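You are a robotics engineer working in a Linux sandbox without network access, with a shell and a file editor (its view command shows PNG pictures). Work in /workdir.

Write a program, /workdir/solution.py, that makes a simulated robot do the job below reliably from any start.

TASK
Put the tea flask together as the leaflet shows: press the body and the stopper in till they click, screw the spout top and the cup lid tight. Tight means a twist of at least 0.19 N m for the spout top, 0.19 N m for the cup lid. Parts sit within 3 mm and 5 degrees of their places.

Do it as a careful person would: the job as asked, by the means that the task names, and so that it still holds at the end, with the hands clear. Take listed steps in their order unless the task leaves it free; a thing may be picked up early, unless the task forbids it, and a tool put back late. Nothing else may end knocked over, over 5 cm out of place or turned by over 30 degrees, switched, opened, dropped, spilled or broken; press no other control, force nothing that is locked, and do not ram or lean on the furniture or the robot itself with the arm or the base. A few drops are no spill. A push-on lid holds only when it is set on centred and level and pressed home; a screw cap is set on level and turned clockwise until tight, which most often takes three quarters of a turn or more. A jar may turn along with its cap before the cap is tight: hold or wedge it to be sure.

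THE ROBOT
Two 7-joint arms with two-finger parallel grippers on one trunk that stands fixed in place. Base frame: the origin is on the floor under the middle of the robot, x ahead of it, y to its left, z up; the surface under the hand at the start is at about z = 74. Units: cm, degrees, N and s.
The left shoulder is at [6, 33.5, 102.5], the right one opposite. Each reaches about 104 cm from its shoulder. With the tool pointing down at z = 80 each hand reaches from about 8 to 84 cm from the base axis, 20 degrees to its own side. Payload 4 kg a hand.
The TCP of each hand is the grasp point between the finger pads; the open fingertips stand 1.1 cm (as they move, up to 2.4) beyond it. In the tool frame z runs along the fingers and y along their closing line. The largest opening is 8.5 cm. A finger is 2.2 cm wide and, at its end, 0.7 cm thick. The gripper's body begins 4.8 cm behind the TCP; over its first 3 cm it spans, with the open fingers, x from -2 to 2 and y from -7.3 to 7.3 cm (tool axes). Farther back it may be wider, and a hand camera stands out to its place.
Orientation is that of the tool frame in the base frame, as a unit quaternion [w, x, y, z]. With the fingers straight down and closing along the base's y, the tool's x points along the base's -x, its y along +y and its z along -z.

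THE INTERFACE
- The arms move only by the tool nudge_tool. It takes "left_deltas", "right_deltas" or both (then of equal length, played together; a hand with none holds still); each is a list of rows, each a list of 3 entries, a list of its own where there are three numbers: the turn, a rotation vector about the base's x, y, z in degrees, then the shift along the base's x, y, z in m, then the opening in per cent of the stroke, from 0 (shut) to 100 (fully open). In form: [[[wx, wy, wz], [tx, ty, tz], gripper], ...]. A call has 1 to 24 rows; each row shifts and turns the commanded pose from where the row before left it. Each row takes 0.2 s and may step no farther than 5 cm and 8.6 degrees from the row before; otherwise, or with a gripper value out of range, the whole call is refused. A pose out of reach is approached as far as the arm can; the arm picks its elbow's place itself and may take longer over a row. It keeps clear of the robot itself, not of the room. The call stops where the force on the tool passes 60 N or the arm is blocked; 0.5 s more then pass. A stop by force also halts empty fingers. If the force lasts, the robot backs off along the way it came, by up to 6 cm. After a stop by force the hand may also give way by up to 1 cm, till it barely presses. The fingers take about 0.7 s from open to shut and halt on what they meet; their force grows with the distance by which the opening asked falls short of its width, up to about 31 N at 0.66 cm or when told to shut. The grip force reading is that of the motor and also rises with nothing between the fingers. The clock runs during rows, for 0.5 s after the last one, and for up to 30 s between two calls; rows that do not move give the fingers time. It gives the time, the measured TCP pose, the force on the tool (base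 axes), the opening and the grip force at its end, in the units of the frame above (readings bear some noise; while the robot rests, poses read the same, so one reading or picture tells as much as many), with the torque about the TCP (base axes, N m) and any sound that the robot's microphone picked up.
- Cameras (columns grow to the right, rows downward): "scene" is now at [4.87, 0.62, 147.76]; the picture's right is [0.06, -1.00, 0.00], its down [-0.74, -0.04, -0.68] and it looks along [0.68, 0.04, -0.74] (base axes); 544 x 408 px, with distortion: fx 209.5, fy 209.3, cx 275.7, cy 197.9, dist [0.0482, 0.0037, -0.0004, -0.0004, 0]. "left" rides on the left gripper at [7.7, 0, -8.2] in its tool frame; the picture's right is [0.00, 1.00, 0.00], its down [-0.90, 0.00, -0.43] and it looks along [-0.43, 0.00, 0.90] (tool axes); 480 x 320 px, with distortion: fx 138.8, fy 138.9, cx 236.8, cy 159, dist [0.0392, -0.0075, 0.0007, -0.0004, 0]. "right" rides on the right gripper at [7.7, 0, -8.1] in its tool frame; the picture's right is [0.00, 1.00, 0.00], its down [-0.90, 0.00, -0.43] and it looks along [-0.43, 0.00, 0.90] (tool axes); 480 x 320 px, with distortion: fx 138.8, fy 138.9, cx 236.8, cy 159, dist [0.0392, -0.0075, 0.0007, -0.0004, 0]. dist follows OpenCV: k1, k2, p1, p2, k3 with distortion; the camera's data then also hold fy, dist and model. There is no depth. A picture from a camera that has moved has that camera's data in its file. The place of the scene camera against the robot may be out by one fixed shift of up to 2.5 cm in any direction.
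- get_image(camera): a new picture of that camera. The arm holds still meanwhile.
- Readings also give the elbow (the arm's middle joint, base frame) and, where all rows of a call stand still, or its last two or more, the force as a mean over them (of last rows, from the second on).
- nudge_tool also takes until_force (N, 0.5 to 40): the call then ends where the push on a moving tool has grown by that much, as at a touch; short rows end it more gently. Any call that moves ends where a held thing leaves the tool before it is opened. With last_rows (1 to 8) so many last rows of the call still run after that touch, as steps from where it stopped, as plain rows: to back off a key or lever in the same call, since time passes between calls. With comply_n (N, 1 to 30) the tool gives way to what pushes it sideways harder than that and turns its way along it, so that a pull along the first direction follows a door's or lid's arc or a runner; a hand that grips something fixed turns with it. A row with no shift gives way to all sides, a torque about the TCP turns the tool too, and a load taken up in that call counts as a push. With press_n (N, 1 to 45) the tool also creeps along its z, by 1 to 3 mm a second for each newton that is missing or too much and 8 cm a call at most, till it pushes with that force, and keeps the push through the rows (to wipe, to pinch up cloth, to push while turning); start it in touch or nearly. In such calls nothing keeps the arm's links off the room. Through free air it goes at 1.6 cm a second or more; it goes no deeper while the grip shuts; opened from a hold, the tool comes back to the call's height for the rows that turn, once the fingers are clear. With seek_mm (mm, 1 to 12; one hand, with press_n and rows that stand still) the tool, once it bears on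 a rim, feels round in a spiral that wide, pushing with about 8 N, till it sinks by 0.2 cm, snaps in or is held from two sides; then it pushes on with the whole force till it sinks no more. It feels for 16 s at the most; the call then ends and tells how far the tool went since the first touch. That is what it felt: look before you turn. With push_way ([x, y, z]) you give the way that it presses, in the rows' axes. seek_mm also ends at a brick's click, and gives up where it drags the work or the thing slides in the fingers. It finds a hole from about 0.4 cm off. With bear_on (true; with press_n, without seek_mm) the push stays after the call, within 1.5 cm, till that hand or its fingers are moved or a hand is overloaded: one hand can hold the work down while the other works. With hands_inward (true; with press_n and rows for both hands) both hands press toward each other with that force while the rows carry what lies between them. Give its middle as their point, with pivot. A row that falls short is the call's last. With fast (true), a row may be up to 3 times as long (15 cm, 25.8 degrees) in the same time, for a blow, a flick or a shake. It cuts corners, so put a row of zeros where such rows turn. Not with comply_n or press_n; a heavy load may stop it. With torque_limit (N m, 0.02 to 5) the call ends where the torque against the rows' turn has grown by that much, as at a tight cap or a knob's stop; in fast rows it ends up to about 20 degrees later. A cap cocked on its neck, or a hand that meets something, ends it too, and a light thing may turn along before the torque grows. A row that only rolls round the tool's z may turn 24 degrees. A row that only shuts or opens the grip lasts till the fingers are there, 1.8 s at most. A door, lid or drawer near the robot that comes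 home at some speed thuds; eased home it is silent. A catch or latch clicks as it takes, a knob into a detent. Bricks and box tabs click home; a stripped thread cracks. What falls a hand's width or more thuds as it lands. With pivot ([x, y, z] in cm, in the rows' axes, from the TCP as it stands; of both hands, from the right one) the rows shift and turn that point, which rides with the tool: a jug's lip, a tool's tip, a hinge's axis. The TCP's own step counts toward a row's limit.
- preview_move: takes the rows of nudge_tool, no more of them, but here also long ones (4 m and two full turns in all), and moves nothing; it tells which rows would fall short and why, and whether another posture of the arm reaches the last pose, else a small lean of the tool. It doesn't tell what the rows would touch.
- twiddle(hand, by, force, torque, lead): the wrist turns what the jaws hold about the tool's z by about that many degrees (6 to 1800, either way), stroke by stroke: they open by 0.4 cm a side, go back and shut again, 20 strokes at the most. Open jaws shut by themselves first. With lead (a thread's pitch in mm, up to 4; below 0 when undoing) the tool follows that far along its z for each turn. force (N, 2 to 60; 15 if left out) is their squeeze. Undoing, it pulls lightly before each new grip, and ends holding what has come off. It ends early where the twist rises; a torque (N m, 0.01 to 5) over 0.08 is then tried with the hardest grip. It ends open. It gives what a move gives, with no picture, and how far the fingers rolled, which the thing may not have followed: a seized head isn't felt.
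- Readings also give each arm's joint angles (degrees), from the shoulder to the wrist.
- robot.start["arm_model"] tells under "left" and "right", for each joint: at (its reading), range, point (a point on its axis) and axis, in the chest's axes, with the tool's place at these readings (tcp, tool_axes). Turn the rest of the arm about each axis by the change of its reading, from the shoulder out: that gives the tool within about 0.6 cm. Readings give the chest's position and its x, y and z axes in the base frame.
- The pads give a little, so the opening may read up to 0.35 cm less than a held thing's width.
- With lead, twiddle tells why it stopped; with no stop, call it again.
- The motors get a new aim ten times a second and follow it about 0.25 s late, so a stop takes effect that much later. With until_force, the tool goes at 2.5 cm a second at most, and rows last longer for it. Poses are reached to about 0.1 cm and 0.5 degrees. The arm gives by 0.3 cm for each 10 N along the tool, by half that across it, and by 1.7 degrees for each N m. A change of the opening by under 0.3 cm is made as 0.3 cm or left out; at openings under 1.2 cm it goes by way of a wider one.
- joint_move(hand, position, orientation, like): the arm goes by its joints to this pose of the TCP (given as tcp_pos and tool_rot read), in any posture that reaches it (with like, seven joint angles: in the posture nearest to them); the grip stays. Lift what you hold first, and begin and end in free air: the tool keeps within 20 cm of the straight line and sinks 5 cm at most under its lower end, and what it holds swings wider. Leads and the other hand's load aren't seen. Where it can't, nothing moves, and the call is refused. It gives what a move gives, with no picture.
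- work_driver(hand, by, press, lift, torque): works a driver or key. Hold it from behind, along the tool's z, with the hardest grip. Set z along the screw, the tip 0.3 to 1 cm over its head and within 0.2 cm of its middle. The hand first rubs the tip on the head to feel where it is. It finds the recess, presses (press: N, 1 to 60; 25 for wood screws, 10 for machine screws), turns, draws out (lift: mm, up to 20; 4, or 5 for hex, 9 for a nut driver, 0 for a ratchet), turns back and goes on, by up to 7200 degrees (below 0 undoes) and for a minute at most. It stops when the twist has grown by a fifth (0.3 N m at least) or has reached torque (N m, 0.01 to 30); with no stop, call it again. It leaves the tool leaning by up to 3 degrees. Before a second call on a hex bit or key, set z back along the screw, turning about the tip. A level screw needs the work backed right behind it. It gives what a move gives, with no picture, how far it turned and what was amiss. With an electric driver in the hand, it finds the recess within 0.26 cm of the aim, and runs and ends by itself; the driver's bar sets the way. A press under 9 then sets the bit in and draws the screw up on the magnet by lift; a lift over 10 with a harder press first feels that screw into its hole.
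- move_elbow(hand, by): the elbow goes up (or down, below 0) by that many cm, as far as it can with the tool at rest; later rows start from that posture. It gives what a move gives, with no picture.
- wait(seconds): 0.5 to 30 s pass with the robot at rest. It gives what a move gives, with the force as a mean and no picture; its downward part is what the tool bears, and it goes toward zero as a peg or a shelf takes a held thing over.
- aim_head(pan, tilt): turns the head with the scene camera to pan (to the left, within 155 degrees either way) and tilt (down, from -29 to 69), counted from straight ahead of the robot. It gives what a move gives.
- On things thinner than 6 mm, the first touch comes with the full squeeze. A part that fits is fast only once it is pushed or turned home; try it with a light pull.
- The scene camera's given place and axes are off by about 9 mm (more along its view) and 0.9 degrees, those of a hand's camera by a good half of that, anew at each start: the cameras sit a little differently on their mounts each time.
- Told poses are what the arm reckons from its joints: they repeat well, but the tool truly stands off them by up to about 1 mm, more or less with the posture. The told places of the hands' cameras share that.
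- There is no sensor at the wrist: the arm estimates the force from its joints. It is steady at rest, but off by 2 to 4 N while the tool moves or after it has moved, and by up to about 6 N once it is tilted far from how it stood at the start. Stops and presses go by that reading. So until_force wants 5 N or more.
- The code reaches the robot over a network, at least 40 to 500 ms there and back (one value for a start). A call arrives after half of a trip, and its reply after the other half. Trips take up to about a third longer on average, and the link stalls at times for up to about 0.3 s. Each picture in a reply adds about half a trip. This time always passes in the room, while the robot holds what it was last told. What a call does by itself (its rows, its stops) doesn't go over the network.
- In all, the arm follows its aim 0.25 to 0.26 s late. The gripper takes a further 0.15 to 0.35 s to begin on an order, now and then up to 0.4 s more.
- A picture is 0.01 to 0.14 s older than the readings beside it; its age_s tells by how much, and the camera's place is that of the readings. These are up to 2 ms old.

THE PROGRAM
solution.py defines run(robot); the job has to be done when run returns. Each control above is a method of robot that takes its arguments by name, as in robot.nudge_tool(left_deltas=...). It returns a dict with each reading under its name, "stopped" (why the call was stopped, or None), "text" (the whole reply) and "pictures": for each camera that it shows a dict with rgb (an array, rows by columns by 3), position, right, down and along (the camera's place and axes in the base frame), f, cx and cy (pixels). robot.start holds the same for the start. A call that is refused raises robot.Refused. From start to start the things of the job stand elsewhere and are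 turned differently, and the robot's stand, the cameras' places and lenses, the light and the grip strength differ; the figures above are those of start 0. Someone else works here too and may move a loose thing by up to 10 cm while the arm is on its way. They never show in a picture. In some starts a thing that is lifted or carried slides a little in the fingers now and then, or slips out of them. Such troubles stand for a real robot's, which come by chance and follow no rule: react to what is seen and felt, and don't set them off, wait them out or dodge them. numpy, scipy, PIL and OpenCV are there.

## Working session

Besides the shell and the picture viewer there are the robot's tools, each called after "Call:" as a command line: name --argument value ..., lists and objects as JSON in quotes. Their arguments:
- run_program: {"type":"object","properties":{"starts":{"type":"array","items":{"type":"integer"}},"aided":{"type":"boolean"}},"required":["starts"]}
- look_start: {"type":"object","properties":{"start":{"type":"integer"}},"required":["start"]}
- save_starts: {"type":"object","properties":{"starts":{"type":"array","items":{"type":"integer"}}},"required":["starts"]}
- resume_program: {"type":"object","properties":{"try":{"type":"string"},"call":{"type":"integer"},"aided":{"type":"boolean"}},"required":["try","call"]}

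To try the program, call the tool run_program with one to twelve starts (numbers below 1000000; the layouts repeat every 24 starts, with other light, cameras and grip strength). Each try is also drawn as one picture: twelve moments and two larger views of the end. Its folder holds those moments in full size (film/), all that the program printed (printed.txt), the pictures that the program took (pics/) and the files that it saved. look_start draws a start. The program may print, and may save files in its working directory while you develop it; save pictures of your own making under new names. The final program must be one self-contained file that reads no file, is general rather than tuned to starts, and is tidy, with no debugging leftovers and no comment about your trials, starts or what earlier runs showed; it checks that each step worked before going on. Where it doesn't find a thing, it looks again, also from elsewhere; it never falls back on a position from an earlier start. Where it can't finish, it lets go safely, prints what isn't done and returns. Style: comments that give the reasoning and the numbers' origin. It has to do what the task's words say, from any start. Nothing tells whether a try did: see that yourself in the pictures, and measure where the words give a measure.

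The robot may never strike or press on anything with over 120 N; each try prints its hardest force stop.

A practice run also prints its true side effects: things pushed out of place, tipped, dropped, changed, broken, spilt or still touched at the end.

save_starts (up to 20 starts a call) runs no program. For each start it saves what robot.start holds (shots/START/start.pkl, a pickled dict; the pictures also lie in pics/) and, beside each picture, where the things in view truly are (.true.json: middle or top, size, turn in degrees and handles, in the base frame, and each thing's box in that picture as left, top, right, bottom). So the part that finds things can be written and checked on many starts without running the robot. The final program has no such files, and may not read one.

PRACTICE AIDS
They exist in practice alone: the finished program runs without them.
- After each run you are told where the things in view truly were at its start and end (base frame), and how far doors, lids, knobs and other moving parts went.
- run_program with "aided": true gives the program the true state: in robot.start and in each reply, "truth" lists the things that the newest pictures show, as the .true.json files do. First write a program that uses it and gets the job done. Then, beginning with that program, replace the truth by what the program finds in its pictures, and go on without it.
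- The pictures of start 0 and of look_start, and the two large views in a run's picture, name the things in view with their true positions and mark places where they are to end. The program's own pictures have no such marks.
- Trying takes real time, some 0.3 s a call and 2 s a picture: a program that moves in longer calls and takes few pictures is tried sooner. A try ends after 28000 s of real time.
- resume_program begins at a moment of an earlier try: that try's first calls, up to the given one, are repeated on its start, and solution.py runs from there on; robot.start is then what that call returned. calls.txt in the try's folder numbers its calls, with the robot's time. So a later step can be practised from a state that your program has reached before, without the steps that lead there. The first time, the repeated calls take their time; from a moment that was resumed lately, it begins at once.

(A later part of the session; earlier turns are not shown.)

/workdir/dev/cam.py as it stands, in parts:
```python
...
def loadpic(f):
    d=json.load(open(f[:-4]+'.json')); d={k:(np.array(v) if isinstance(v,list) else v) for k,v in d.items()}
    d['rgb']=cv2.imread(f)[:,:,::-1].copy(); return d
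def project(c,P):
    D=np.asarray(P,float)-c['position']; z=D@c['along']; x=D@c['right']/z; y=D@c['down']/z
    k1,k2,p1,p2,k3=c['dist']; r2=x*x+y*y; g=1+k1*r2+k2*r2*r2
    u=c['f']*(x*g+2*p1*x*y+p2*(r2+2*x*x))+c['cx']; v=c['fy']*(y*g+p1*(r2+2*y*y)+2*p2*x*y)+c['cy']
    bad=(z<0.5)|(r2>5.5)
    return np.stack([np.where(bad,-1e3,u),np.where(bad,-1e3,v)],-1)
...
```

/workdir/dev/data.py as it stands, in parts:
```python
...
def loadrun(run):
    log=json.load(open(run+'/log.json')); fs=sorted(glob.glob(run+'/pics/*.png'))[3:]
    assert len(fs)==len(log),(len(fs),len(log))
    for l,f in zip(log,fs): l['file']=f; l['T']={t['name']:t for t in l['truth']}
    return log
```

```bash
cd /workdir; cat dev/exp6.py; cat dev/cam.py dev/data.py dev/mont.py dev/brief.py
```

```text
import json
GR={'flask boot':(6.2,0.3),'cork sleeve':(5.9,2.8),'carry ring':(5.4,0.15),'tea basket':(4.2,5.25),'strainer lid':(1.2,1.1),'spout top':(5.5,1.2),'stopper':(2.4,1.0),'cup lid':(5.5,2.2),'flask body':(5.2,0.55)}
def run(robot):
    x=X(robot); x.short=lambda h,t='': (print('  !',t,x.r['t'],x.r['stopped'],[l for l in x.r['text'].split('\n') if 'heard' in l or 'reach' in l or 'leant' in l]) if x.r['stopped'] or 'heard' in x.r['text'] or 'reach' in x.r['text'] else None)
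    log=[]; N=[0]
    def pic(c,tag):
        r=x.pic(c); log.append(dict(cam=c,tag=tag,truth=r['truth'],**{k:r[k] for k in r if k.startswith(('left_','right_'))}))
    x.jm('right',[42,-38,105],down(10)); x.jm('left',[42,36,105],down(-10))
    x.r=robot.aim_head(pan=0,tilt=52); pic('scene','survey'); pic('left','survey'); pic('right','survey')
    T0={k:v['centre'] for k,v in x.T.items()}
    for n,(w,zt) in GR.items():
        if n not in x.T: continue
        def where():
            c=np.array(x.T[n]['centre'])
            if n=='carry ring': c=c-1.55*uv(x.T[n]['yaw'])
            return c
        c=where(); D={h:c[:2]-[6,s*33.5] for h,s in (('left',1),('right',-1))}
        h=min(D,key=lambda h:np.linalg.norm(D[h]))
        if np.linalg.norm(D[h])>69: continue
        az=np.degrees(np.arctan2(D[h][1],D[h][0])); yaw=az
        if n in('carry ring','flask body'): yaw=az+(x.T[n]['yaw']-az+90)%180-90
        x.go(h,[c[0],c[1],90],down(yaw),g=min(100,(w+2)/8.5*100)); pic(h,n+' high'); c=where()
        x.go(h,[c[0],c[1],83.5],down(yaw)); pic(h,n+' low'); c=where()
        if np.linalg.norm(np.array(x.T[n]['centre'])-T0[n])>1: print('MOVED',n,T0[n],x.T[n]['centre'],x.r['t'])
        z=74+zt+tip(w)
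        x.go(h,[c[0],c[1],z],settle=1); x.grip(h,0); 
        out=[]
        def inhand(tag):
            pic(h,n+' '+tag); p,R=x.pose(h); o=R.T@(where()-p)
            out.append((o,x.T[n]['tilt'],x.r[h+'_grip_width'],x.r['t']))
        inhand('gripped')
        x.go(h,[c[0],c[1],z+8]); inhand('lifted')
        b=np.array([6,33.5 if h=='left' else -33.5]); q=b+D[h]*(1-18/np.linalg.norm(D[h]))
        x.go(h,[q[0],q[1],z+16]); x.go(h,[c[0],c[1],z+8]); inhand('carried')
        x.go(h,[c[0],c[1],z+0.1],step=2); x.grip(h,w+2); x.go(h,[c[0],c[1],88]); pic(h,n+' left')
        print(h,n,out[0][0].round(1),out[0][2],' | '.join(f'{(o[0]-out[0][0]).round(1)} tilt {o[1]} w {o[2]} t {o[3]}' for o in out[1:]),'end tilt',x.T[n]['tilt'],flush=True)
        x.go(h,[42,36 if h=='left' else -38,98],down(-10 if h=='left' else 10))
    json.dump(log,open('log.json','w'))
import numpy as np, cv2, json
def loadpic(f):
    d=json.load(open(f[:-4]+'.json')); d={k:(np.array(v) if isinstance(v,list) else v) for k,v in d.items()}
    d['rgb']=cv2.imread(f)[:,:,::-1].copy(); return d
def project(c,P):
    D=np.asarray(P,float)-c['position']; z=D@c['along']; x=D@c['right']/z; y=D@c['down']/z
    k1,k2,p1,p2,k3=c['dist']; r2=x*x+y*y; g=1+k1*r2+k2*r2*r2
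    u=c['f']*(x*g+2*p1*x*y+p2*(r2+2*x*x))+c['cx']; v=c['fy']*(y*g+p1*(r2+2*y*y)+2*p2*x*y)+c['cy']
    bad=(z<0.5)|(r2>5.5)
    return np.stack([np.where(bad,-1e3,u),np.where(bad,-1e3,v)],-1)
def ortho(c,z,x0,x1,y0,y1,s):
    X,Y=np.meshgrid(np.arange(x1,x0,-s),np.arange(y1,y0,-s),indexing='ij')
    uv=project(c,np.stack([X,Y,np.full_like(X,z)],-1)).astype(np.float32)
    return cv2.remap(c['rgb'],uv[...,0],uv[...,1],cv2.INTER_CUBIC)
import json,glob,numpy as np,cv2
def loadpic(f):
    d=json.load(open(f[:-4]+'.json')); d={k:(np.array(v,float) if isinstance(v,list) else v) for k,v in d.items()}
    d['rgb']=cv2.imread(f)[:,:,::-1].copy(); d['file']=f; return d
def loadrun(run):
    log=json.load(open(run+'/log.json')); fs=sorted(glob.glob(run+'/pics/*.png'))[3:]
    assert len(fs)==len(log),(len(fs),len(log))
    for l,f in zip(log,fs): l['file']=f; l['T']={t['name']:t for t in l['truth']}
    return log
import sys, cv2, numpy as np
# mont.py out cols scale files...
out,cols,sc=sys.argv[1],int(sys.argv[2]),float(sys.argv[3])
ims=[]
for f in sys.argv[4:]:
    crop=None
    if '@' in f: f,c=f.split('@'); crop=list(map(int,c.split(',')))
    im=cv2.imread(f)
    if crop: im=im[crop[1]:crop[3],crop[0]:crop[2]]
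    im=cv2.resize(im,None,fx=sc,fy=sc,interpolation=cv2.INTER_CUBIC if sc>1 else cv2.INTER_AREA)
    cv2.putText(im,f.split('/')[-1][:-4],(2,12),0,0.45,(0,255,255),1)
    ims.append(im)
H=max(i.shape[0] for i in ims); W=max(i.shape[1] for i in ims)
rows=(len(ims)+cols-1)//cols
M=np.zeros((rows*H,cols*W,3),np.uint8)
for k,i in enumerate(ims): M[k//cols*H:k//cols*H+i.shape[0],k%cols*W:k%cols*W+i.shape[1]]=i
cv2.imwrite(out,M)
import re,sys
L=open(sys.argv[1]).read().split('\n')
for i,l in enumerate(L):
    if l.startswith('bottom'):
        if L[i+1].startswith('bottom') and i+2<len(L) and L[i+2].startswith('bottom') and 'heard' not in l: 
            m=re.search(r'bottom (\S+).*F \[([^\]]*)\]',l); print(m.group(1),m.group(2).split(', ')[2],end='; '); continue
    if l.startswith((' l',' r')) and "['" not in l: continue
    print(re.sub(r'err \[[^\]]*\] \[[^\]]*\]| el \[[^\]]*\]','',l)[:600])
```

```bash
cd /workdir; cat dev/exp5.py; ls runs/013_start18 runs/013_start18/pics | head -80
```

```text
GR={'flask boot':(6.2,0.3),'cork sleeve':(5.9,3.3),'carry ring':(5.4,0.15),'tea basket':(4.2,4.9),'strainer lid':(1.2,1.1),'spout top':(5.5,1.2),'stopper':(2.4,1.0),'cup lid':(5.5,2.2),'flask body':(5.2,0.55)}
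def pick(x,h,n,yaw):
    w,zt=GR[n]
    def where():
        c=np.array(x.T[n]['centre'])
        if n=='carry ring': c=c-1.55*uv(x.T[n]['yaw'])
        if n=='flask body': c=c+1.7*uv(yaw)
        return c
    c=where(); print('== pick',n)
    x.go(h,[c[0],c[1],87],down(yaw),g=min(100,(w+2)/8.5*100)); x.pic(h,[n]); c=where()
    x.go(h,[c[0],c[1],83],down(yaw))
    x.go(h,[c[0],c[1],74+zt+tip(w)],settle=2); x.grip(h,0); x.pic(h,[n])
    x.go(h,[c[0],c[1],74+zt+tip(w)+8]); return zt+tip(w)
def put(x,h,n,xy,yaw,dz):
    x.go(h,[xy[0],xy[1],74+dz+8],down(yaw)); x.go(h,[xy[0],xy[1],74+dz+0.5],settle=1); x.rel(h,[0,0,-0.55],2)
    x.grip(h,GR[n][0]+2); x.rel(h,[0,0,9],3); x.pic(h,[n])

def lower(x,n,W,dz,z0,z1,st=0.2,fmax=8):
    x.go('left',[x.r['left_tcp_pos'][0],x.r['left_tcp_pos'][1],max(z0+dz+1.5,90)])
    x.go('left',[W[0],W[1],max(z0+dz+1.5,90)],down(0)); x.go('left',[W[0],W[1],z0+dz],settle=3); x.pic('right',[n,'flask body']); x.pic('left')
    f0=x.r['left_force'][2]
    for i in range(int((z0-z1)/st)):
        x.rel('left',[0,0,-st],1,tag='bottom %.2f'%(x.r['left_tcp_pos'][2]-dz))
        if x.r['left_force'][2]-f0>fmax: break
    x.pic('right',[n,'flask body']); x.pic('left')
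def away(x,n):
    x.grip('left',GR[n][0]+1.5); x.rel('left',[0,0,9],4); x.pic('right',[n,'flask body','flask boot']); x.pic('left')

def screw(x,n):
    for k in range(4):
        x.r=x.robot.twiddle(hand='left',by=540,force=25,torque=0.35,lead=3); x.short('left','twiddle'); print(x.r['left_joint angles'],x.r['right_ft_torque'],x.r['right_force'])
        x.pic('right',[n,'flask body'])
        if 'twist' in x.r['text'] or x.r['stopped']: break
def run(robot):
    x=X(robot); W=np.array([41.8,-0.05])
    x.pic('scene')
    x.rel('left',[0,0,0.2],1)
    n='spout top'; screw(x,n); away(x,n)
    n='stopper'; dz=pick(x,'left',n,0); lower(x,n,W,dz,92,87,0.2,30); away(x,n)
    n='cup lid'; dz=pick(x,'left',n,0); lower(x,n,W,dz,93,86,0.3); x.rel('left',[0,0,0.2],1); screw(x,n); away(x,n)
    x.grip('right',8.5); x.rel('right',[0,-8,0],3); x.pic('right',[n,'spout top','flask body'])
runs/013_start18:
calls.txt
film
film.png
log.json
pics
printed.txt
solution.py

runs/013_start18/pics:
000_left.json
000_left.png
000_right.json
000_right.png
000_scene.json
000_scene.png
006_scene.json
006_scene.png
007_left.json
007_left.png
008_right.json
008_right.png
010_left.json
010_left.png
012_left.json
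012_left.png
017_left.json
017_left.png
019_left.json
019_left.png
023_left.json
023_left.png
028_left.json
028_left.png
032_left.json
032_left.png
034_left.json
034_left.png
039_left.json
039_left.png
041_left.json
041_left.png
045_left.json
045_left.png
050_left.json
050_left.png
054_right.json
054_right.png
056_right.json
056_right.png
061_right.json
061_right.png
063_right.json
063_right.png
067_right.json
067_right.png
072_right.json
072_right.png
076_left.json
076_left.png
078_left.json
078_left.png
083_left.json
083_left.png
085_left.json
085_left.png
089_left.json
089_left.png
093_left.json
093_left.png
097_right.json
097_right.png
099_right.json
099_right.png
104_right.json
104_right.png
106_right.json
106_right.png
110_right.json
110_right.png
```

```bash
cd /workdir; python dev/mont.py tmp/a.png 3 1 runs/013_start18/pics/006_scene.png runs/013_start18/pics/007_left.png runs/013_start18/pics/008_right.png runs/013_start2/pics/006_scene.png runs/013_start2/pics/007_left.png runs/013_start2/pics/008_right.png runs/013_start10/pics/006_scene.png runs/013_start10/pics/007_left.png runs/013_start10/pics/008_right.png; cat runs/013_start18/printed.txt; python - <<'E'
import sys; sys.path.insert(0,'dev')
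from data import *
L=loadrun('runs/013_start18')
for l in L:
    if l['tag'].startswith('stopper'): print(l['tag'],l['file'],l['T'].get('stopper'))
E
```

```text
ik [-3.  8.  5. 97. -1. 75. 19.] 1.958321482354173e-14
ik [-1.  8.  5. 97. -1. 75. 16.] 3.761000801167584e-14
  !  32.1 stopped in row 5 (left hand): the held thing left the tool; the commanded pose is now the measured one []
  !  33.2 stopped in row 1 (left hand): the held thing left the tool; the commanded pose is now the measured one []
left cork sleeve [-0.1  0.   2.3] 5.88 [0.1 0.1 0.5] tilt 1 w 5.88 t 27.0 | [0.3 0.  8.1] tilt 0 w 3.8 t 32.1 end tilt 0
left carry ring [ 0.  -0.1  1.8] 5.41 [ 0.1  0.1 -0.1] tilt 1 w 5.33 t 50.1 | [ 0.1  0.1 -0.1] tilt 3 w 5.33 t 54.3 end tilt 0
right tea basket [ 0.  -0.   4.4] 4.16 [-0.  -0.   0.1] tilt 1 w 4.16 t 73.5 | [-0.  -0.   0.1] tilt 0 w 4.16 t 78.9 end tilt 0
left strainer lid [0.  0.1 2.5] 1.2 [-0.   0.   0.1] tilt 1 w 1.2 t 97.3 | [-0.  -0.1 -0. ] tilt 1 w 1.2 t 101.5 end tilt 0
right spout top [0.1 0.  0.4] 5.49 [ 0.  -0.1  0.1] tilt 1 w 5.49 t 120.5 | [-0.  0.  0.] tilt 1 w 5.49 t 124.5 end tilt 0
  !  144.7 stopped in row 5 (right hand): the held thing left the tool; the commanded pose is now the measured one ['heard: thud']
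right stopper [-0.3  0.   1.7] 2.55 [ 0.1 -0.  -0.1] tilt 57 w 2.55 t 142.6 | [-11.8 -15.4   8.4] tilt 90 w 0.0 t 146.6 end tilt 90
right cup lid [ 0.  -0.1  1.8] 5.49 [ 0.   0.  -0.1] tilt 1 w 5.49 t 166.6 | [ 0.   0.1 -0. ] tilt 1 w 5.49 t 171.4 end tilt 0
left flask body [-0.2 -0.   0.1] 5.15 [ 0. -0.  0.] tilt 90 w 5.15 t 191.7 | [ 0.  0. -0.] tilt 90 w 5.15 t 196.5 end tilt 90
stopper high runs/013_start18/pics/118_right.png {'name': 'stopper', 'centre': [70.5, -32.4, 75.0], 'size': [2.4, 2.4, 2.0], 'yaw': -179.0, 'tilt': 0, 'foot_top_z': [74.0, 76.0]}
stopper low runs/013_start18/pics/121_right.png {'name': 'stopper', 'centre': [70.5, -32.4, 75.0], 'size': [2.4, 2.4, 2.0], 'yaw': -179.0, 'tilt': 0, 'foot_top_z': [74.0, 76.0]}
stopper gripped runs/013_start18/pics/125_right.png {'name': 'stopper', 'centre': [70.1, -32.8, 75.1], 'size': [2.4, 2.4, 2.0], 'yaw': 175.0, 'tilt': 57, 'foot_top_z': [73.2, 77.0]}
stopper lifted runs/013_start18/pics/127_right.png {'name': 'stopper', 'centre': [70.3, -32.4, 83.8], 'size': [2.4, 2.4, 2.0], 'yaw': 175.0, 'tilt': 57, 'foot_top_z': [81.8, 85.7]}
stopper carried runs/013_start18/pics/131_right.png {'name': 'stopper', 'centre': [58.1, -17.3, 75.2], 'size': [2.4, 2.4, 2.0], 'yaw': 116.0, 'tilt': 90, 'foot_top_z': [73.8, 76.7]}
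stopper left runs/013_start18/pics/135_right.png {'name': 'stopper', 'centre': [58.1, -17.3, 75.2], 'size': [2.4, 2.4, 2.0], 'yaw': 116.0, 'tilt': 90, 'foot_top_z': [73.8, 76.7]}
```

View /workdir/tmp/a.png

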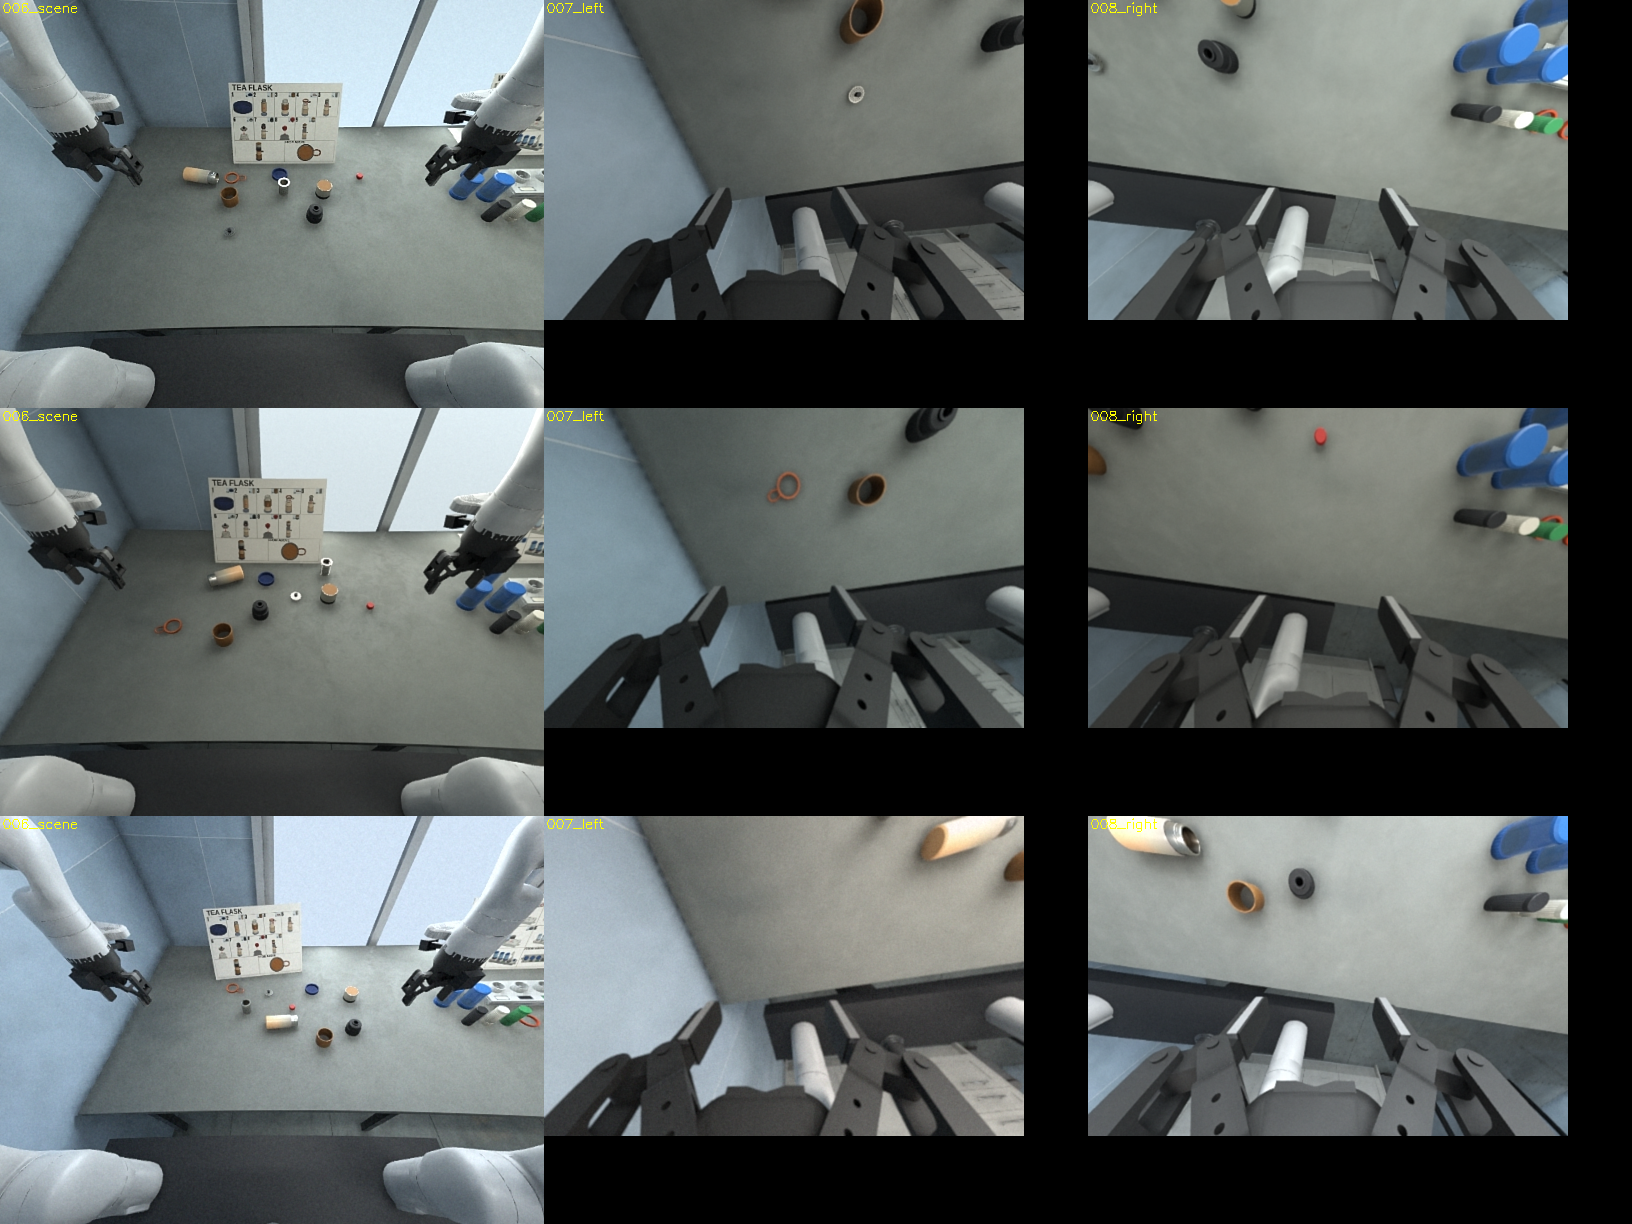

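```bash
cd /workdir; P=runs/013_start18/pics; python dev/mont.py tmp/a.png 4 3 $P/118_right.png@170,60,310,220 $P/121_right.png@170,100,310,260 $P/125_right.png@170,130,310,290 $P/127_right.png@170,130,310,290; grep -n -A8 "^12[0-6]" runs/013_start18/calls.txt | head -30; python - <<'E'
import json
for n in ['118','121','125','127']:
    d=json.load(open(f'/workdir/runs/013_start18/pics/{n}_right.json')); print(d)
E
```

```text
120:120 163.0 s nudge_tool
121:121 165.1 s nudge_tool
122:122 165.3 s get_image
123:123 166.6 s nudge_tool
124:124 166.8 s get_image
125:125 168.9 s nudge_tool
126:126 171.4 s nudge_tool
127-127 171.6 s get_image
128-128 174.2 s nudge_tool
129-129 175.9 s nudge_tool
130-130 178.1 s nudge_tool
131-131 178.3 s get_image
132-132 180.9 s nudge_tool
133-133 183.4 s nudge_tool
134-134 183.7 s get_image
{'position': [78.29, -32.26, 98.19], 'right': [0.0162, -0.9999, 0.0003], 'down': [-0.9026, -0.0146, 0.4303], 'along': [-0.4302, -0.0072, -0.9027], 'f': 138.8, 'cx': 236.8, 'cy': 159.0, 'fy': 138.9, 'dist': [0.0392, -0.0075, 0.0007, -0.0004, 0], 'model': 'radial', 'age_s': 0.027}
{'position': [78.21, -32.32, 91.69], 'right': [0.0159, -0.9999, -0.0003], 'down': [-0.9028, -0.0144, 0.4298], 'along': [-0.4298, -0.0066, -0.9029], 'f': 138.8, 'cx': 236.8, 'cy': 159.0, 'fy': 138.9, 'dist': [0.0392, -0.0075, 0.0007, -0.0004, 0], 'model': 'radial', 'age_s': 0.039}
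{'position': [78.1, -32.55, 85.01], 'right': [0.0131, -0.9999, 0.0108], 'down': [-0.9028, -0.0071, 0.4299], 'along': [-0.4297, -0.0154, -0.9028], 'f': 138.8, 'cx': 236.8, 'cy': 159.0, 'fy': 138.9, 'dist': [0.0392, -0.0075, 0.0007, -0.0004, 0], 'model': 'radial', 'age_s': 0.03}
{'position': [78.24, -32.25, 93.6], 'right': [0.0134, -0.9999, 0.0021], 'down': [-0.9017, -0.0112, 0.4322], 'along': [-0.4322, -0.0077, -0.9018], 'f': 138.8, 'cx': 236.8, 'cy': 159.0, 'fy': 138.9, 'dist': [0.0392, -0.0075, 0.0007, -0.0004, 0], 'model': 'radial', 'age_s': 0.015}
```

View /workdir/tmp/a.png

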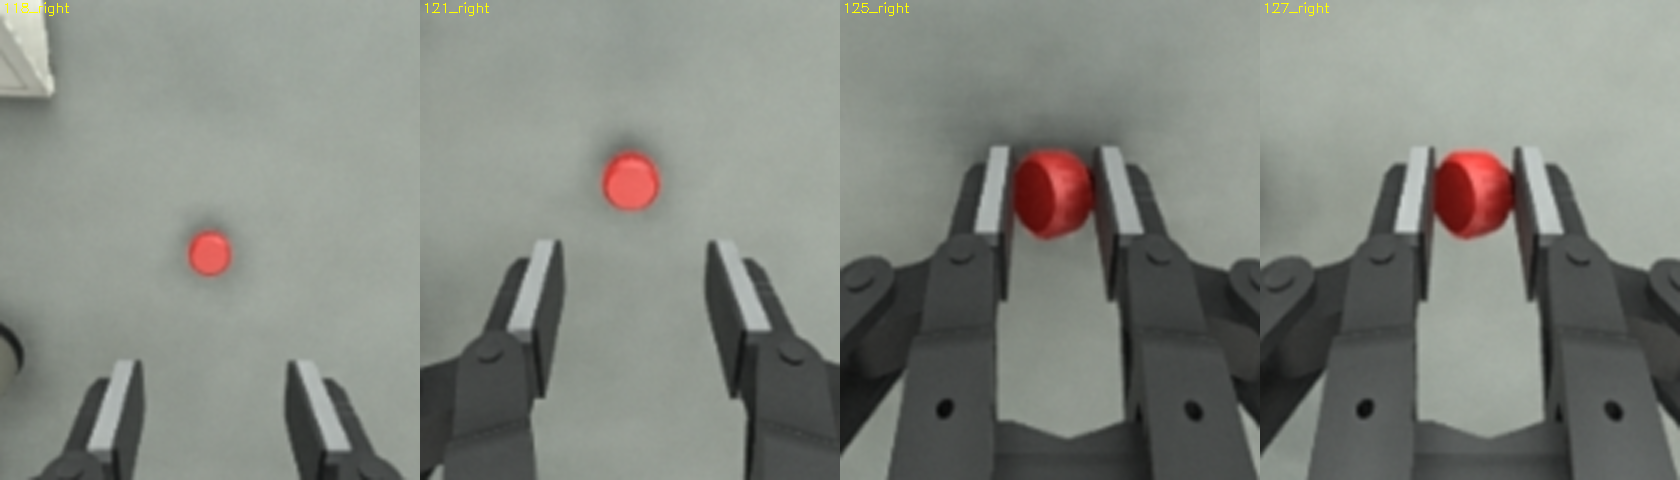

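```bash
cd /workdir; python - <<'E'
import json,glob,numpy as np,pickle,sys
sys.path.insert(0,'dev')
from kin import *
for s in range(24):
    f=glob.glob(f'shots/{s}/pics/*scene.true.json')[0]
    T=json.load(open(f)); T=T if isinstance(T,list) else T[list(T)[0]] if not isinstance(T,dict) else T
    if s==0: print(T if isinstance(T,list) else T.keys())
    break
st=pickle.load(open('shots/0/start.pkl','rb'))
print(st['arm_model']['left'])
print({k:(v if k!='rgb' else v.shape) for k,v in st['pictures']['left'].items()})
E
```

```text
dict_keys(['time_s', 'things'])
{'at': [-4.88, 33.62, -42.06, 81.83, 22.79, 73.21, 141.05], 'range': [[-175.0, 175.0], [-126.0, 126.0], [-175.0, 175.0], [2.0, 145.0], [-175.0, 175.0], [-117.0, 117.0], [-175.0, 175.0]], 'point': [[6.0, 33.0, -12.84], [5.95, 33.54, 0.0], [17.51, 35.16, 17.52], [28.8, 35.65, 35.27], [44.0, 22.6, 29.5], [51.88, 16.21, 26.44], [51.87, 16.2, 9.69]], 'axis': [[0.0, 0.0, -1.0], [-0.0851, 0.9964, 0.0], [0.5517, 0.0471, 0.8327], [0.4927, 0.7872, -0.371], [0.7446, -0.602, -0.2886], [0.6287, 0.7777, -0.0001], [0.0001, -0.0002, -1.0]], 'slides': [False, False, False, False, False, False, False], 'tcp': [51.87, 16.19, -4.51], 'tool_axes': [[-1.0, 0.0, -0.0001], [0.0, 1.0, -0.0002], [0.0001, -0.0002, -1.0]]}
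{'position': array([ 44.14,  16.16, 106.1 ]), 'right': array([-5.0e-04,  1.0e+00, -1.1e-03]), 'down': array([9.029e-01, 9.000e-04, 4.297e-01]), 'along': array([ 4.297e-01, -7.000e-04, -9.029e-01]), 'f': 138.8, 'cx': 236.8, 'cy': 159.0, 'fy': 138.9, 'dist': array([ 0.0392, -0.0075,  0.0007, -0.0004,  0.    ]), 'model': 'radial', 'age_s': 0.032, 'rgb': (320, 480, 3)}
```

```bash
cd /workdir; grep -h MOVED runs/013*/printed.txt; python - <<'E'
import sys,glob; sys.path.insert(0,'dev')
from data import *
for run in sorted(glob.glob('runs/013*')):
    L=loadrun(run); prev={}
    for l in L:
        for n,t in l['T'].items():
            c=np.array(t['centre'])
            if n in prev and np.linalg.norm(c-prev[n][0])>2 and not (l['tag'].startswith(n) and l['tag'].split()[-1] in('lifted','carried','left')): print(run,n,prev[n],c,l['tag'],t['yaw'],t['tilt'])
            prev[n]=(c,l['tag'],t['yaw'])
E
```

```text
MOVED cork sleeve [58.3, 4.0, 76.4] [54.0, 0.3, 76.4] 19.5
MOVED tea basket [58.7, -9.9, 77.0] [64.0, -5.6, 77.0] 66.2
runs/013_start14 cork sleeve (array([58.3,  4. , 76.4]), 'cork sleeve high', 136.0) [54.   0.3 76.4] cork sleeve low 139.0 1
runs/013_start17 tea basket (array([58.7, -9.9, 77. ]), 'tea basket high', -130.0) [64.  -5.6 77. ] tea basket low -146.0 0
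```

```bash
cd /workdir; python - <<'E'
import json,glob,numpy as np,pickle,sys
sys.path.insert(0,'dev')
from kin import *
for s in range(24):
    f=glob.glob(f'shots/{s}/pics/*scene.true.json')[0]
    T={t['name']:t for t in json.load(open(f))['things']}
    if s==0:
        for t in T.values(): print(t)
    L=[t for n,t in T.items() if 'leaflet' in n and abs(t['centre'][1])<45]
    l=L[0]; c=np.array(l['centre'][:2]); a=np.radians(l['yaw']); n=np.array([np.cos(a),np.sin(a)]); tt=np.array([-n[1],n[0]])
    names=['flask boot','cork sleeve','carry ring','tea basket','strainer lid','spout top','stopper','cup lid','flask body']
    d=[]
    for k in names:
        if k not in T: continue
        p=np.array(T[k]['centre'][:2])-c
        d.append((round(np.hypot(p@n,max(0,abs(p@tt)-21)),1),k,round(p@n,1),round(p@tt,1)))
    far=max((min(np.linalg.norm(np.array(T[k]['centre'][:2])-[6,y]) for y in(33.5,-33.5)),k) for k in names if k in T)
    print(s,l['centre'],l['size'],l['yaw'],l['tilt'],[(float(a),b,float(c),float(e)) for a,b,c,e in sorted(d)[:2]],round(far[0]),far[1])
E
```

```text
{'name': 'flask boot', 'centre': [60.9, 18.6, 74.8], 'size': [6.2, 6.2, 1.6], 'yaw': 133.0, 'tilt': 0, 'foot_top_z': [74.0, 75.6], 'box': [232, 210, 246, 223]}
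{'name': 'cork sleeve', 'centre': [70.4, 35.5, 76.4], 'size': [5.9, 5.9, 4.8], 'yaw': -98.0, 'tilt': 0, 'foot_top_z': [74.0, 78.8], 'box': [198, 188, 214, 204]}
{'name': 'carry ring', 'centre': [57.8, -7.0, 74.4], 'size': [8.5, 5.4, 0.8], 'yaw': 99.0, 'tilt': 0, 'foot_top_z': [74.0, 74.8], 'box': [289, 220, 309, 232]}
{'name': 'tea basket', 'centre': [74.3, 4.9, 77.0], 'size': [4.2, 4.2, 6.1], 'yaw': 33.0, 'tilt': 0, 'foot_top_z': [74.0, 80.1], 'box': [269, 184, 278, 199]}
{'name': 'strainer lid', 'centre': [77.7, -30.8, 75.0], 'size': [3.6, 3.6, 2.1], 'yaw': -120.0, 'tilt': 0, 'foot_top_z': [74.0, 76.1], 'box': [344, 192, 352, 198]}
{'name': 'flask body', 'centre': [85.2, 19.8, 76.6], 'size': [5.2, 5.2, 12.4], 'yaw': -137.0, 'tilt': 90, 'foot_top_z': [74.0, 79.2], 'box': [241, 165, 249, 184]}
{'name': 'spout top', 'centre': [71.1, 14.8, 76.8], 'size': [5.5, 5.5, 5.6], 'yaw': -123.0, 'tilt': 0, 'foot_top_z': [74.0, 79.6], 'box': [245, 190, 257, 205]}
{'name': 'stopper', 'centre': [79.1, -14.0, 75.0], 'size': [2.4, 2.4, 2.0], 'yaw': 16.0, 'tilt': 0, 'foot_top_z': [74.0, 76.0], 'box': [310, 188, 315, 193]}
{'name': 'cup lid', 'centre': [70.0, -12.5, 76.4], 'size': [5.5, 5.5, 4.8], 'yaw': 89.0, 'tilt': 0, 'foot_top_z': [74.0, 78.8], 'box': [304, 195, 318, 211]}Traceback (most recent call last):
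  File "<stdin>", line 10, in <module>
IndexError: list index out of range
```

```bash
cd /workdir; python - <<'E'
import json,glob,numpy as np,pickle,sys,collections
C=collections.Counter()
for s in range(24):
    for f in glob.glob(f'shots/{s}/pics/*.true.json'):
        for t in json.load(open(f))['things']: C[t['name']]+=1
print(C)
E
python dev/mont.py tmp/a.png 6 0.9 $(for s in $(seq 0 23); do echo shots/$s/pics/000_scene.png@110,50,430,290; done)
```

```text
Counter({'flask boot': 72, 'cork sleeve': 72, 'carry ring': 72, 'tea basket': 72, 'strainer lid': 72, 'flask body': 72, 'spout top': 72, 'stopper': 72, 'cup lid': 72, 'leaflet': 12})
```

View /workdir/tmp/a.png

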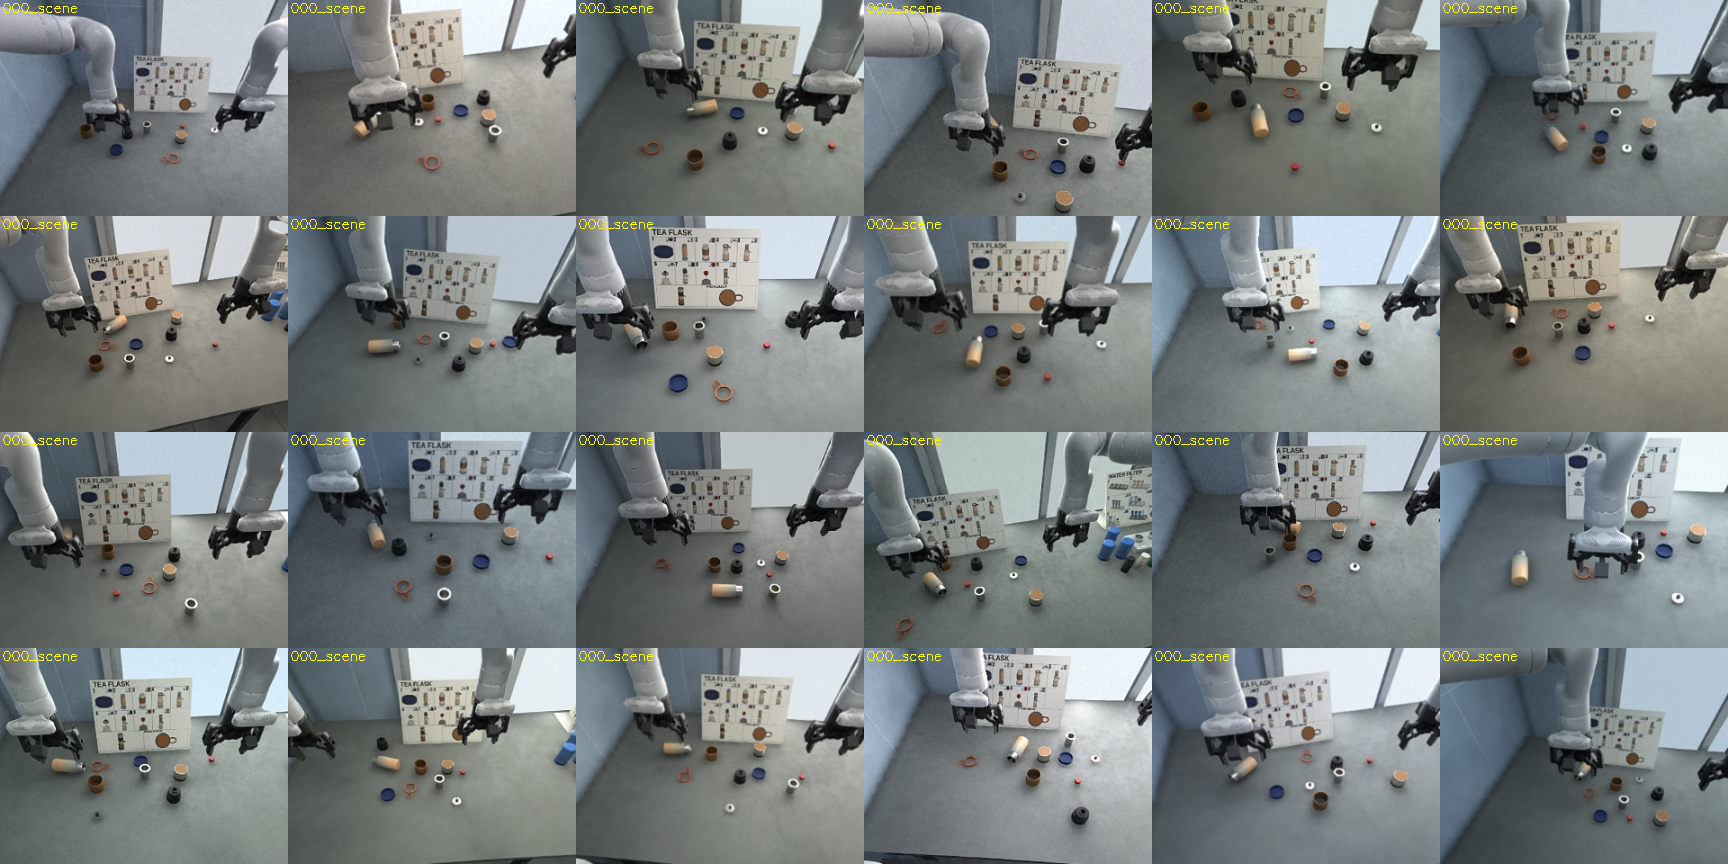

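```bash
cd /workdir; python - <<'E'
import json,glob,numpy as np,pickle,sys,cv2
sys.path.insert(0,'dev')
from cam import *
ims=[]
for s in range(24):
    f=glob.glob(f'shots/{s}/pics/*scene.true.json')[0]
    T={t['name']:t for t in json.load(open(f))['things']}
    if 'leaflet' in T:
        l=T['leaflet']; print(s,l)
        c=loadpic(f'shots/{s}/pics/000_scene.png'); a=np.radians(l['yaw']); 
        u=np.array([np.cos(a),np.sin(a),0])
        if abs(u[0])>abs(u[1]): u=np.array([-u[1],u[0],0])
        if u[1]>0:u=-u
        U,V=np.meshgrid(np.arange(-28,28,0.07),np.arange(106,68,-0.07))
        P=np.array([*l['centre'][:2],0])+U[...,None]*u+V[...,None]*np.array([0,0,1])
        uv=project(c,P).astype(np.float32)
        ims.append(cv2.remap(c['rgb'],uv[...,0],uv[...,1],cv2.INTER_CUBIC))
cv2.imwrite('tmp/a.png',np.vstack([np.hstack(ims[:2]),np.hstack(ims[2:4])])[:,:,::-1])
E
```

```text
4 {'name': 'leaflet', 'centre': [90.6, 16.7, 87.3], 'size': [42.0, 19.3, 26.5], 'yaw': -92.0, 'tilt': 0, 'foot_top_z': [74.0, 100.5], 'box': [187, 43, 305, 140]}
5 {'name': 'leaflet', 'centre': [92.1, -8.1, 87.3], 'size': [42.0, 19.3, 26.5], 'yaw': -90.0, 'tilt': 0, 'foot_top_z': [74.0, 100.5], 'box': [248, 85, 351, 164]}
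13 {'name': 'leaflet', 'centre': [90.3, -4.4, 87.3], 'size': [42.0, 19.3, 26.5], 'yaw': -90.0, 'tilt': 0, 'foot_top_z': [74.0, 100.5], 'box': [243, 59, 371, 152]}
21 {'name': 'leaflet', 'centre': [89.5, 5.5, 87.3], 'size': [42.0, 19.3, 26.5], 'yaw': -91.0, 'tilt': 0, 'foot_top_z': [74.0, 100.5], 'box': [234, 54, 341, 141]}
```

View /workdir/tmp/a.png

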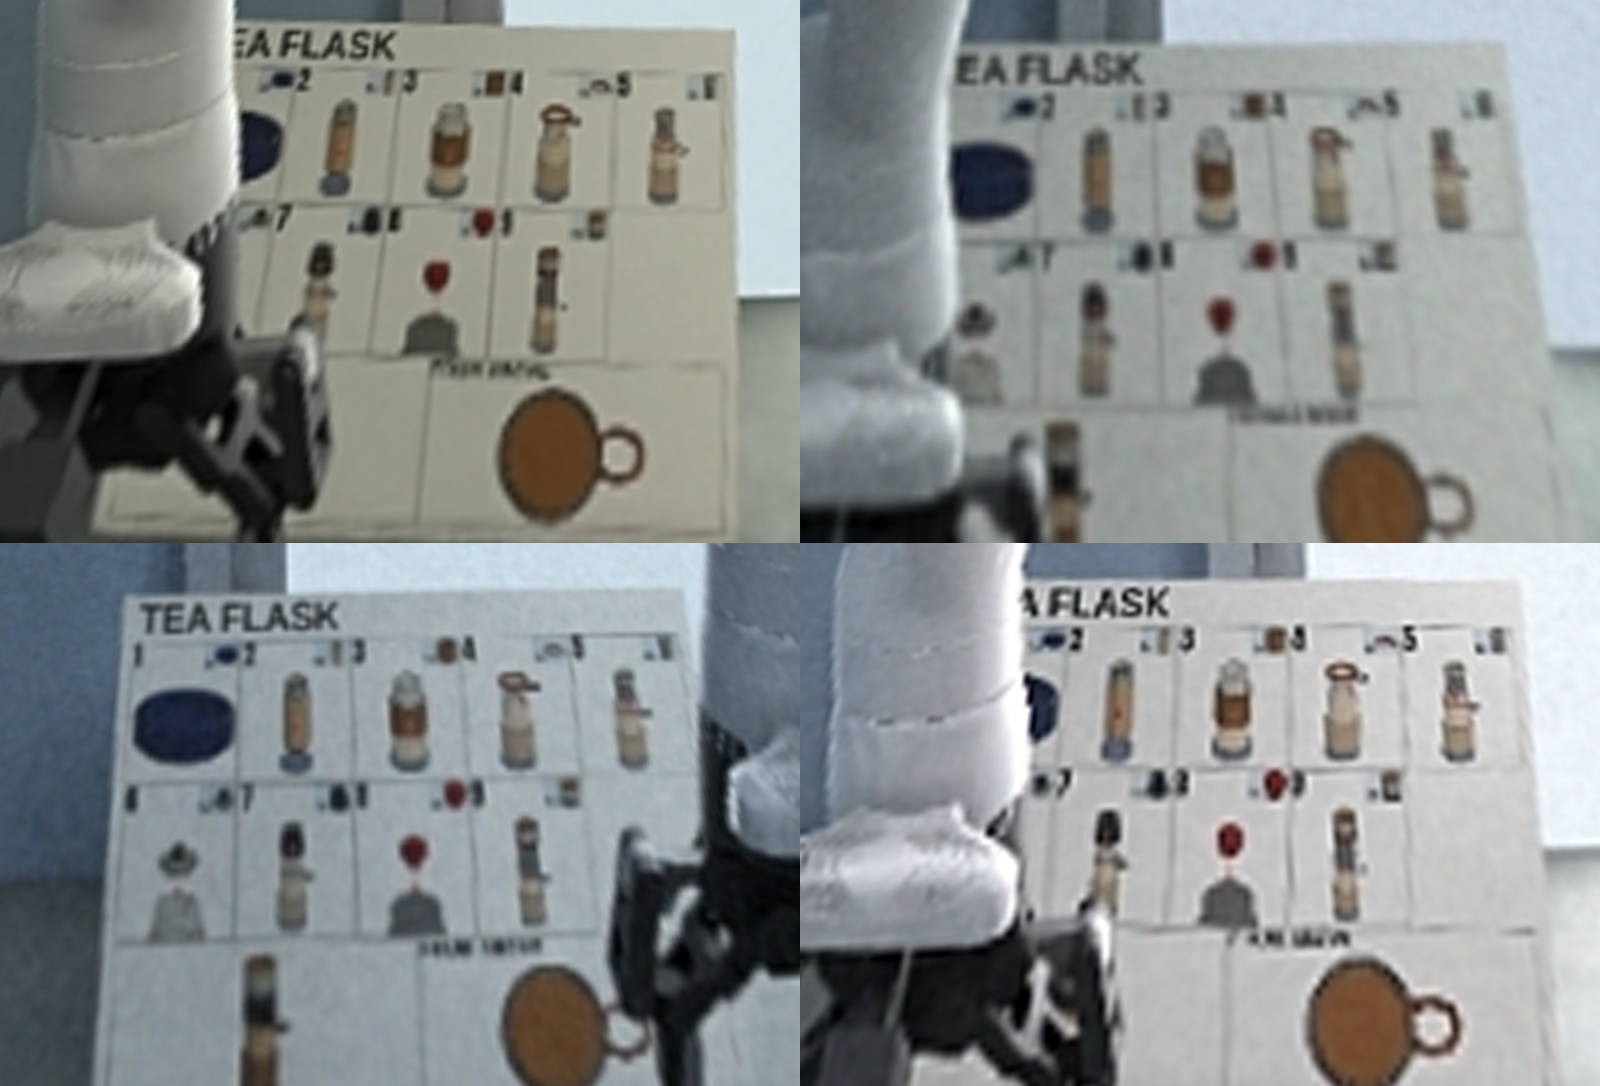

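```bash
cd /workdir; python - <<'E'
import json,glob,numpy as np,pickle,sys,cv2
sys.path.insert(0,'dev')
from cam import *
ims=[]
for s,f in [(4,'shots/4/pics/000_scene.png'),(13,'runs/013_start13/pics/006_scene.png'),(5,'shots/5/pics/000_scene.png'),(21,'shots/21/pics/000_scene.png')]:
    T={t['name']:t for t in json.load(open(f'shots/{s}/pics/000_scene.true.json'))['things']}
    l=T['leaflet']
    c=loadpic(f); a=np.radians(l['yaw']); 
    u=np.array([np.cos(a),np.sin(a),0]); b=np.array([-u[1],u[0],0]); up=b*np.cos(np.radians(55))+np.array([0,0,np.sin(np.radians(55))])
    foot=np.array([*l['centre'][:2],74])-9.65*b
    U,V=np.meshgrid(np.arange(-25,25,0.0625),np.arange(36,-4,-0.0625))
    P=foot+U[...,None]*u+V[...,None]*up
    uv=project(c,P).astype(np.float32)
    im=cv2.remap(c['rgb'],uv[...,0],uv[...,1],cv2.INTER_CUBIC)
    for x in range(-25,25,5): cv2.line(im,(int((x+25)*16),0),(int((x+25)*16),10),(255,0,0))
    for y in range(0,36,5): cv2.line(im,(0,int((36-y)*16)),(10,int((36-y)*16)),(255,0,0))
    ims.append(im)
cv2.imwrite('tmp/a.png',np.vstack([np.hstack(ims[:2]),np.hstack(ims[2:4])])[:,:,::-1])
E
```

```text
(no output)
```

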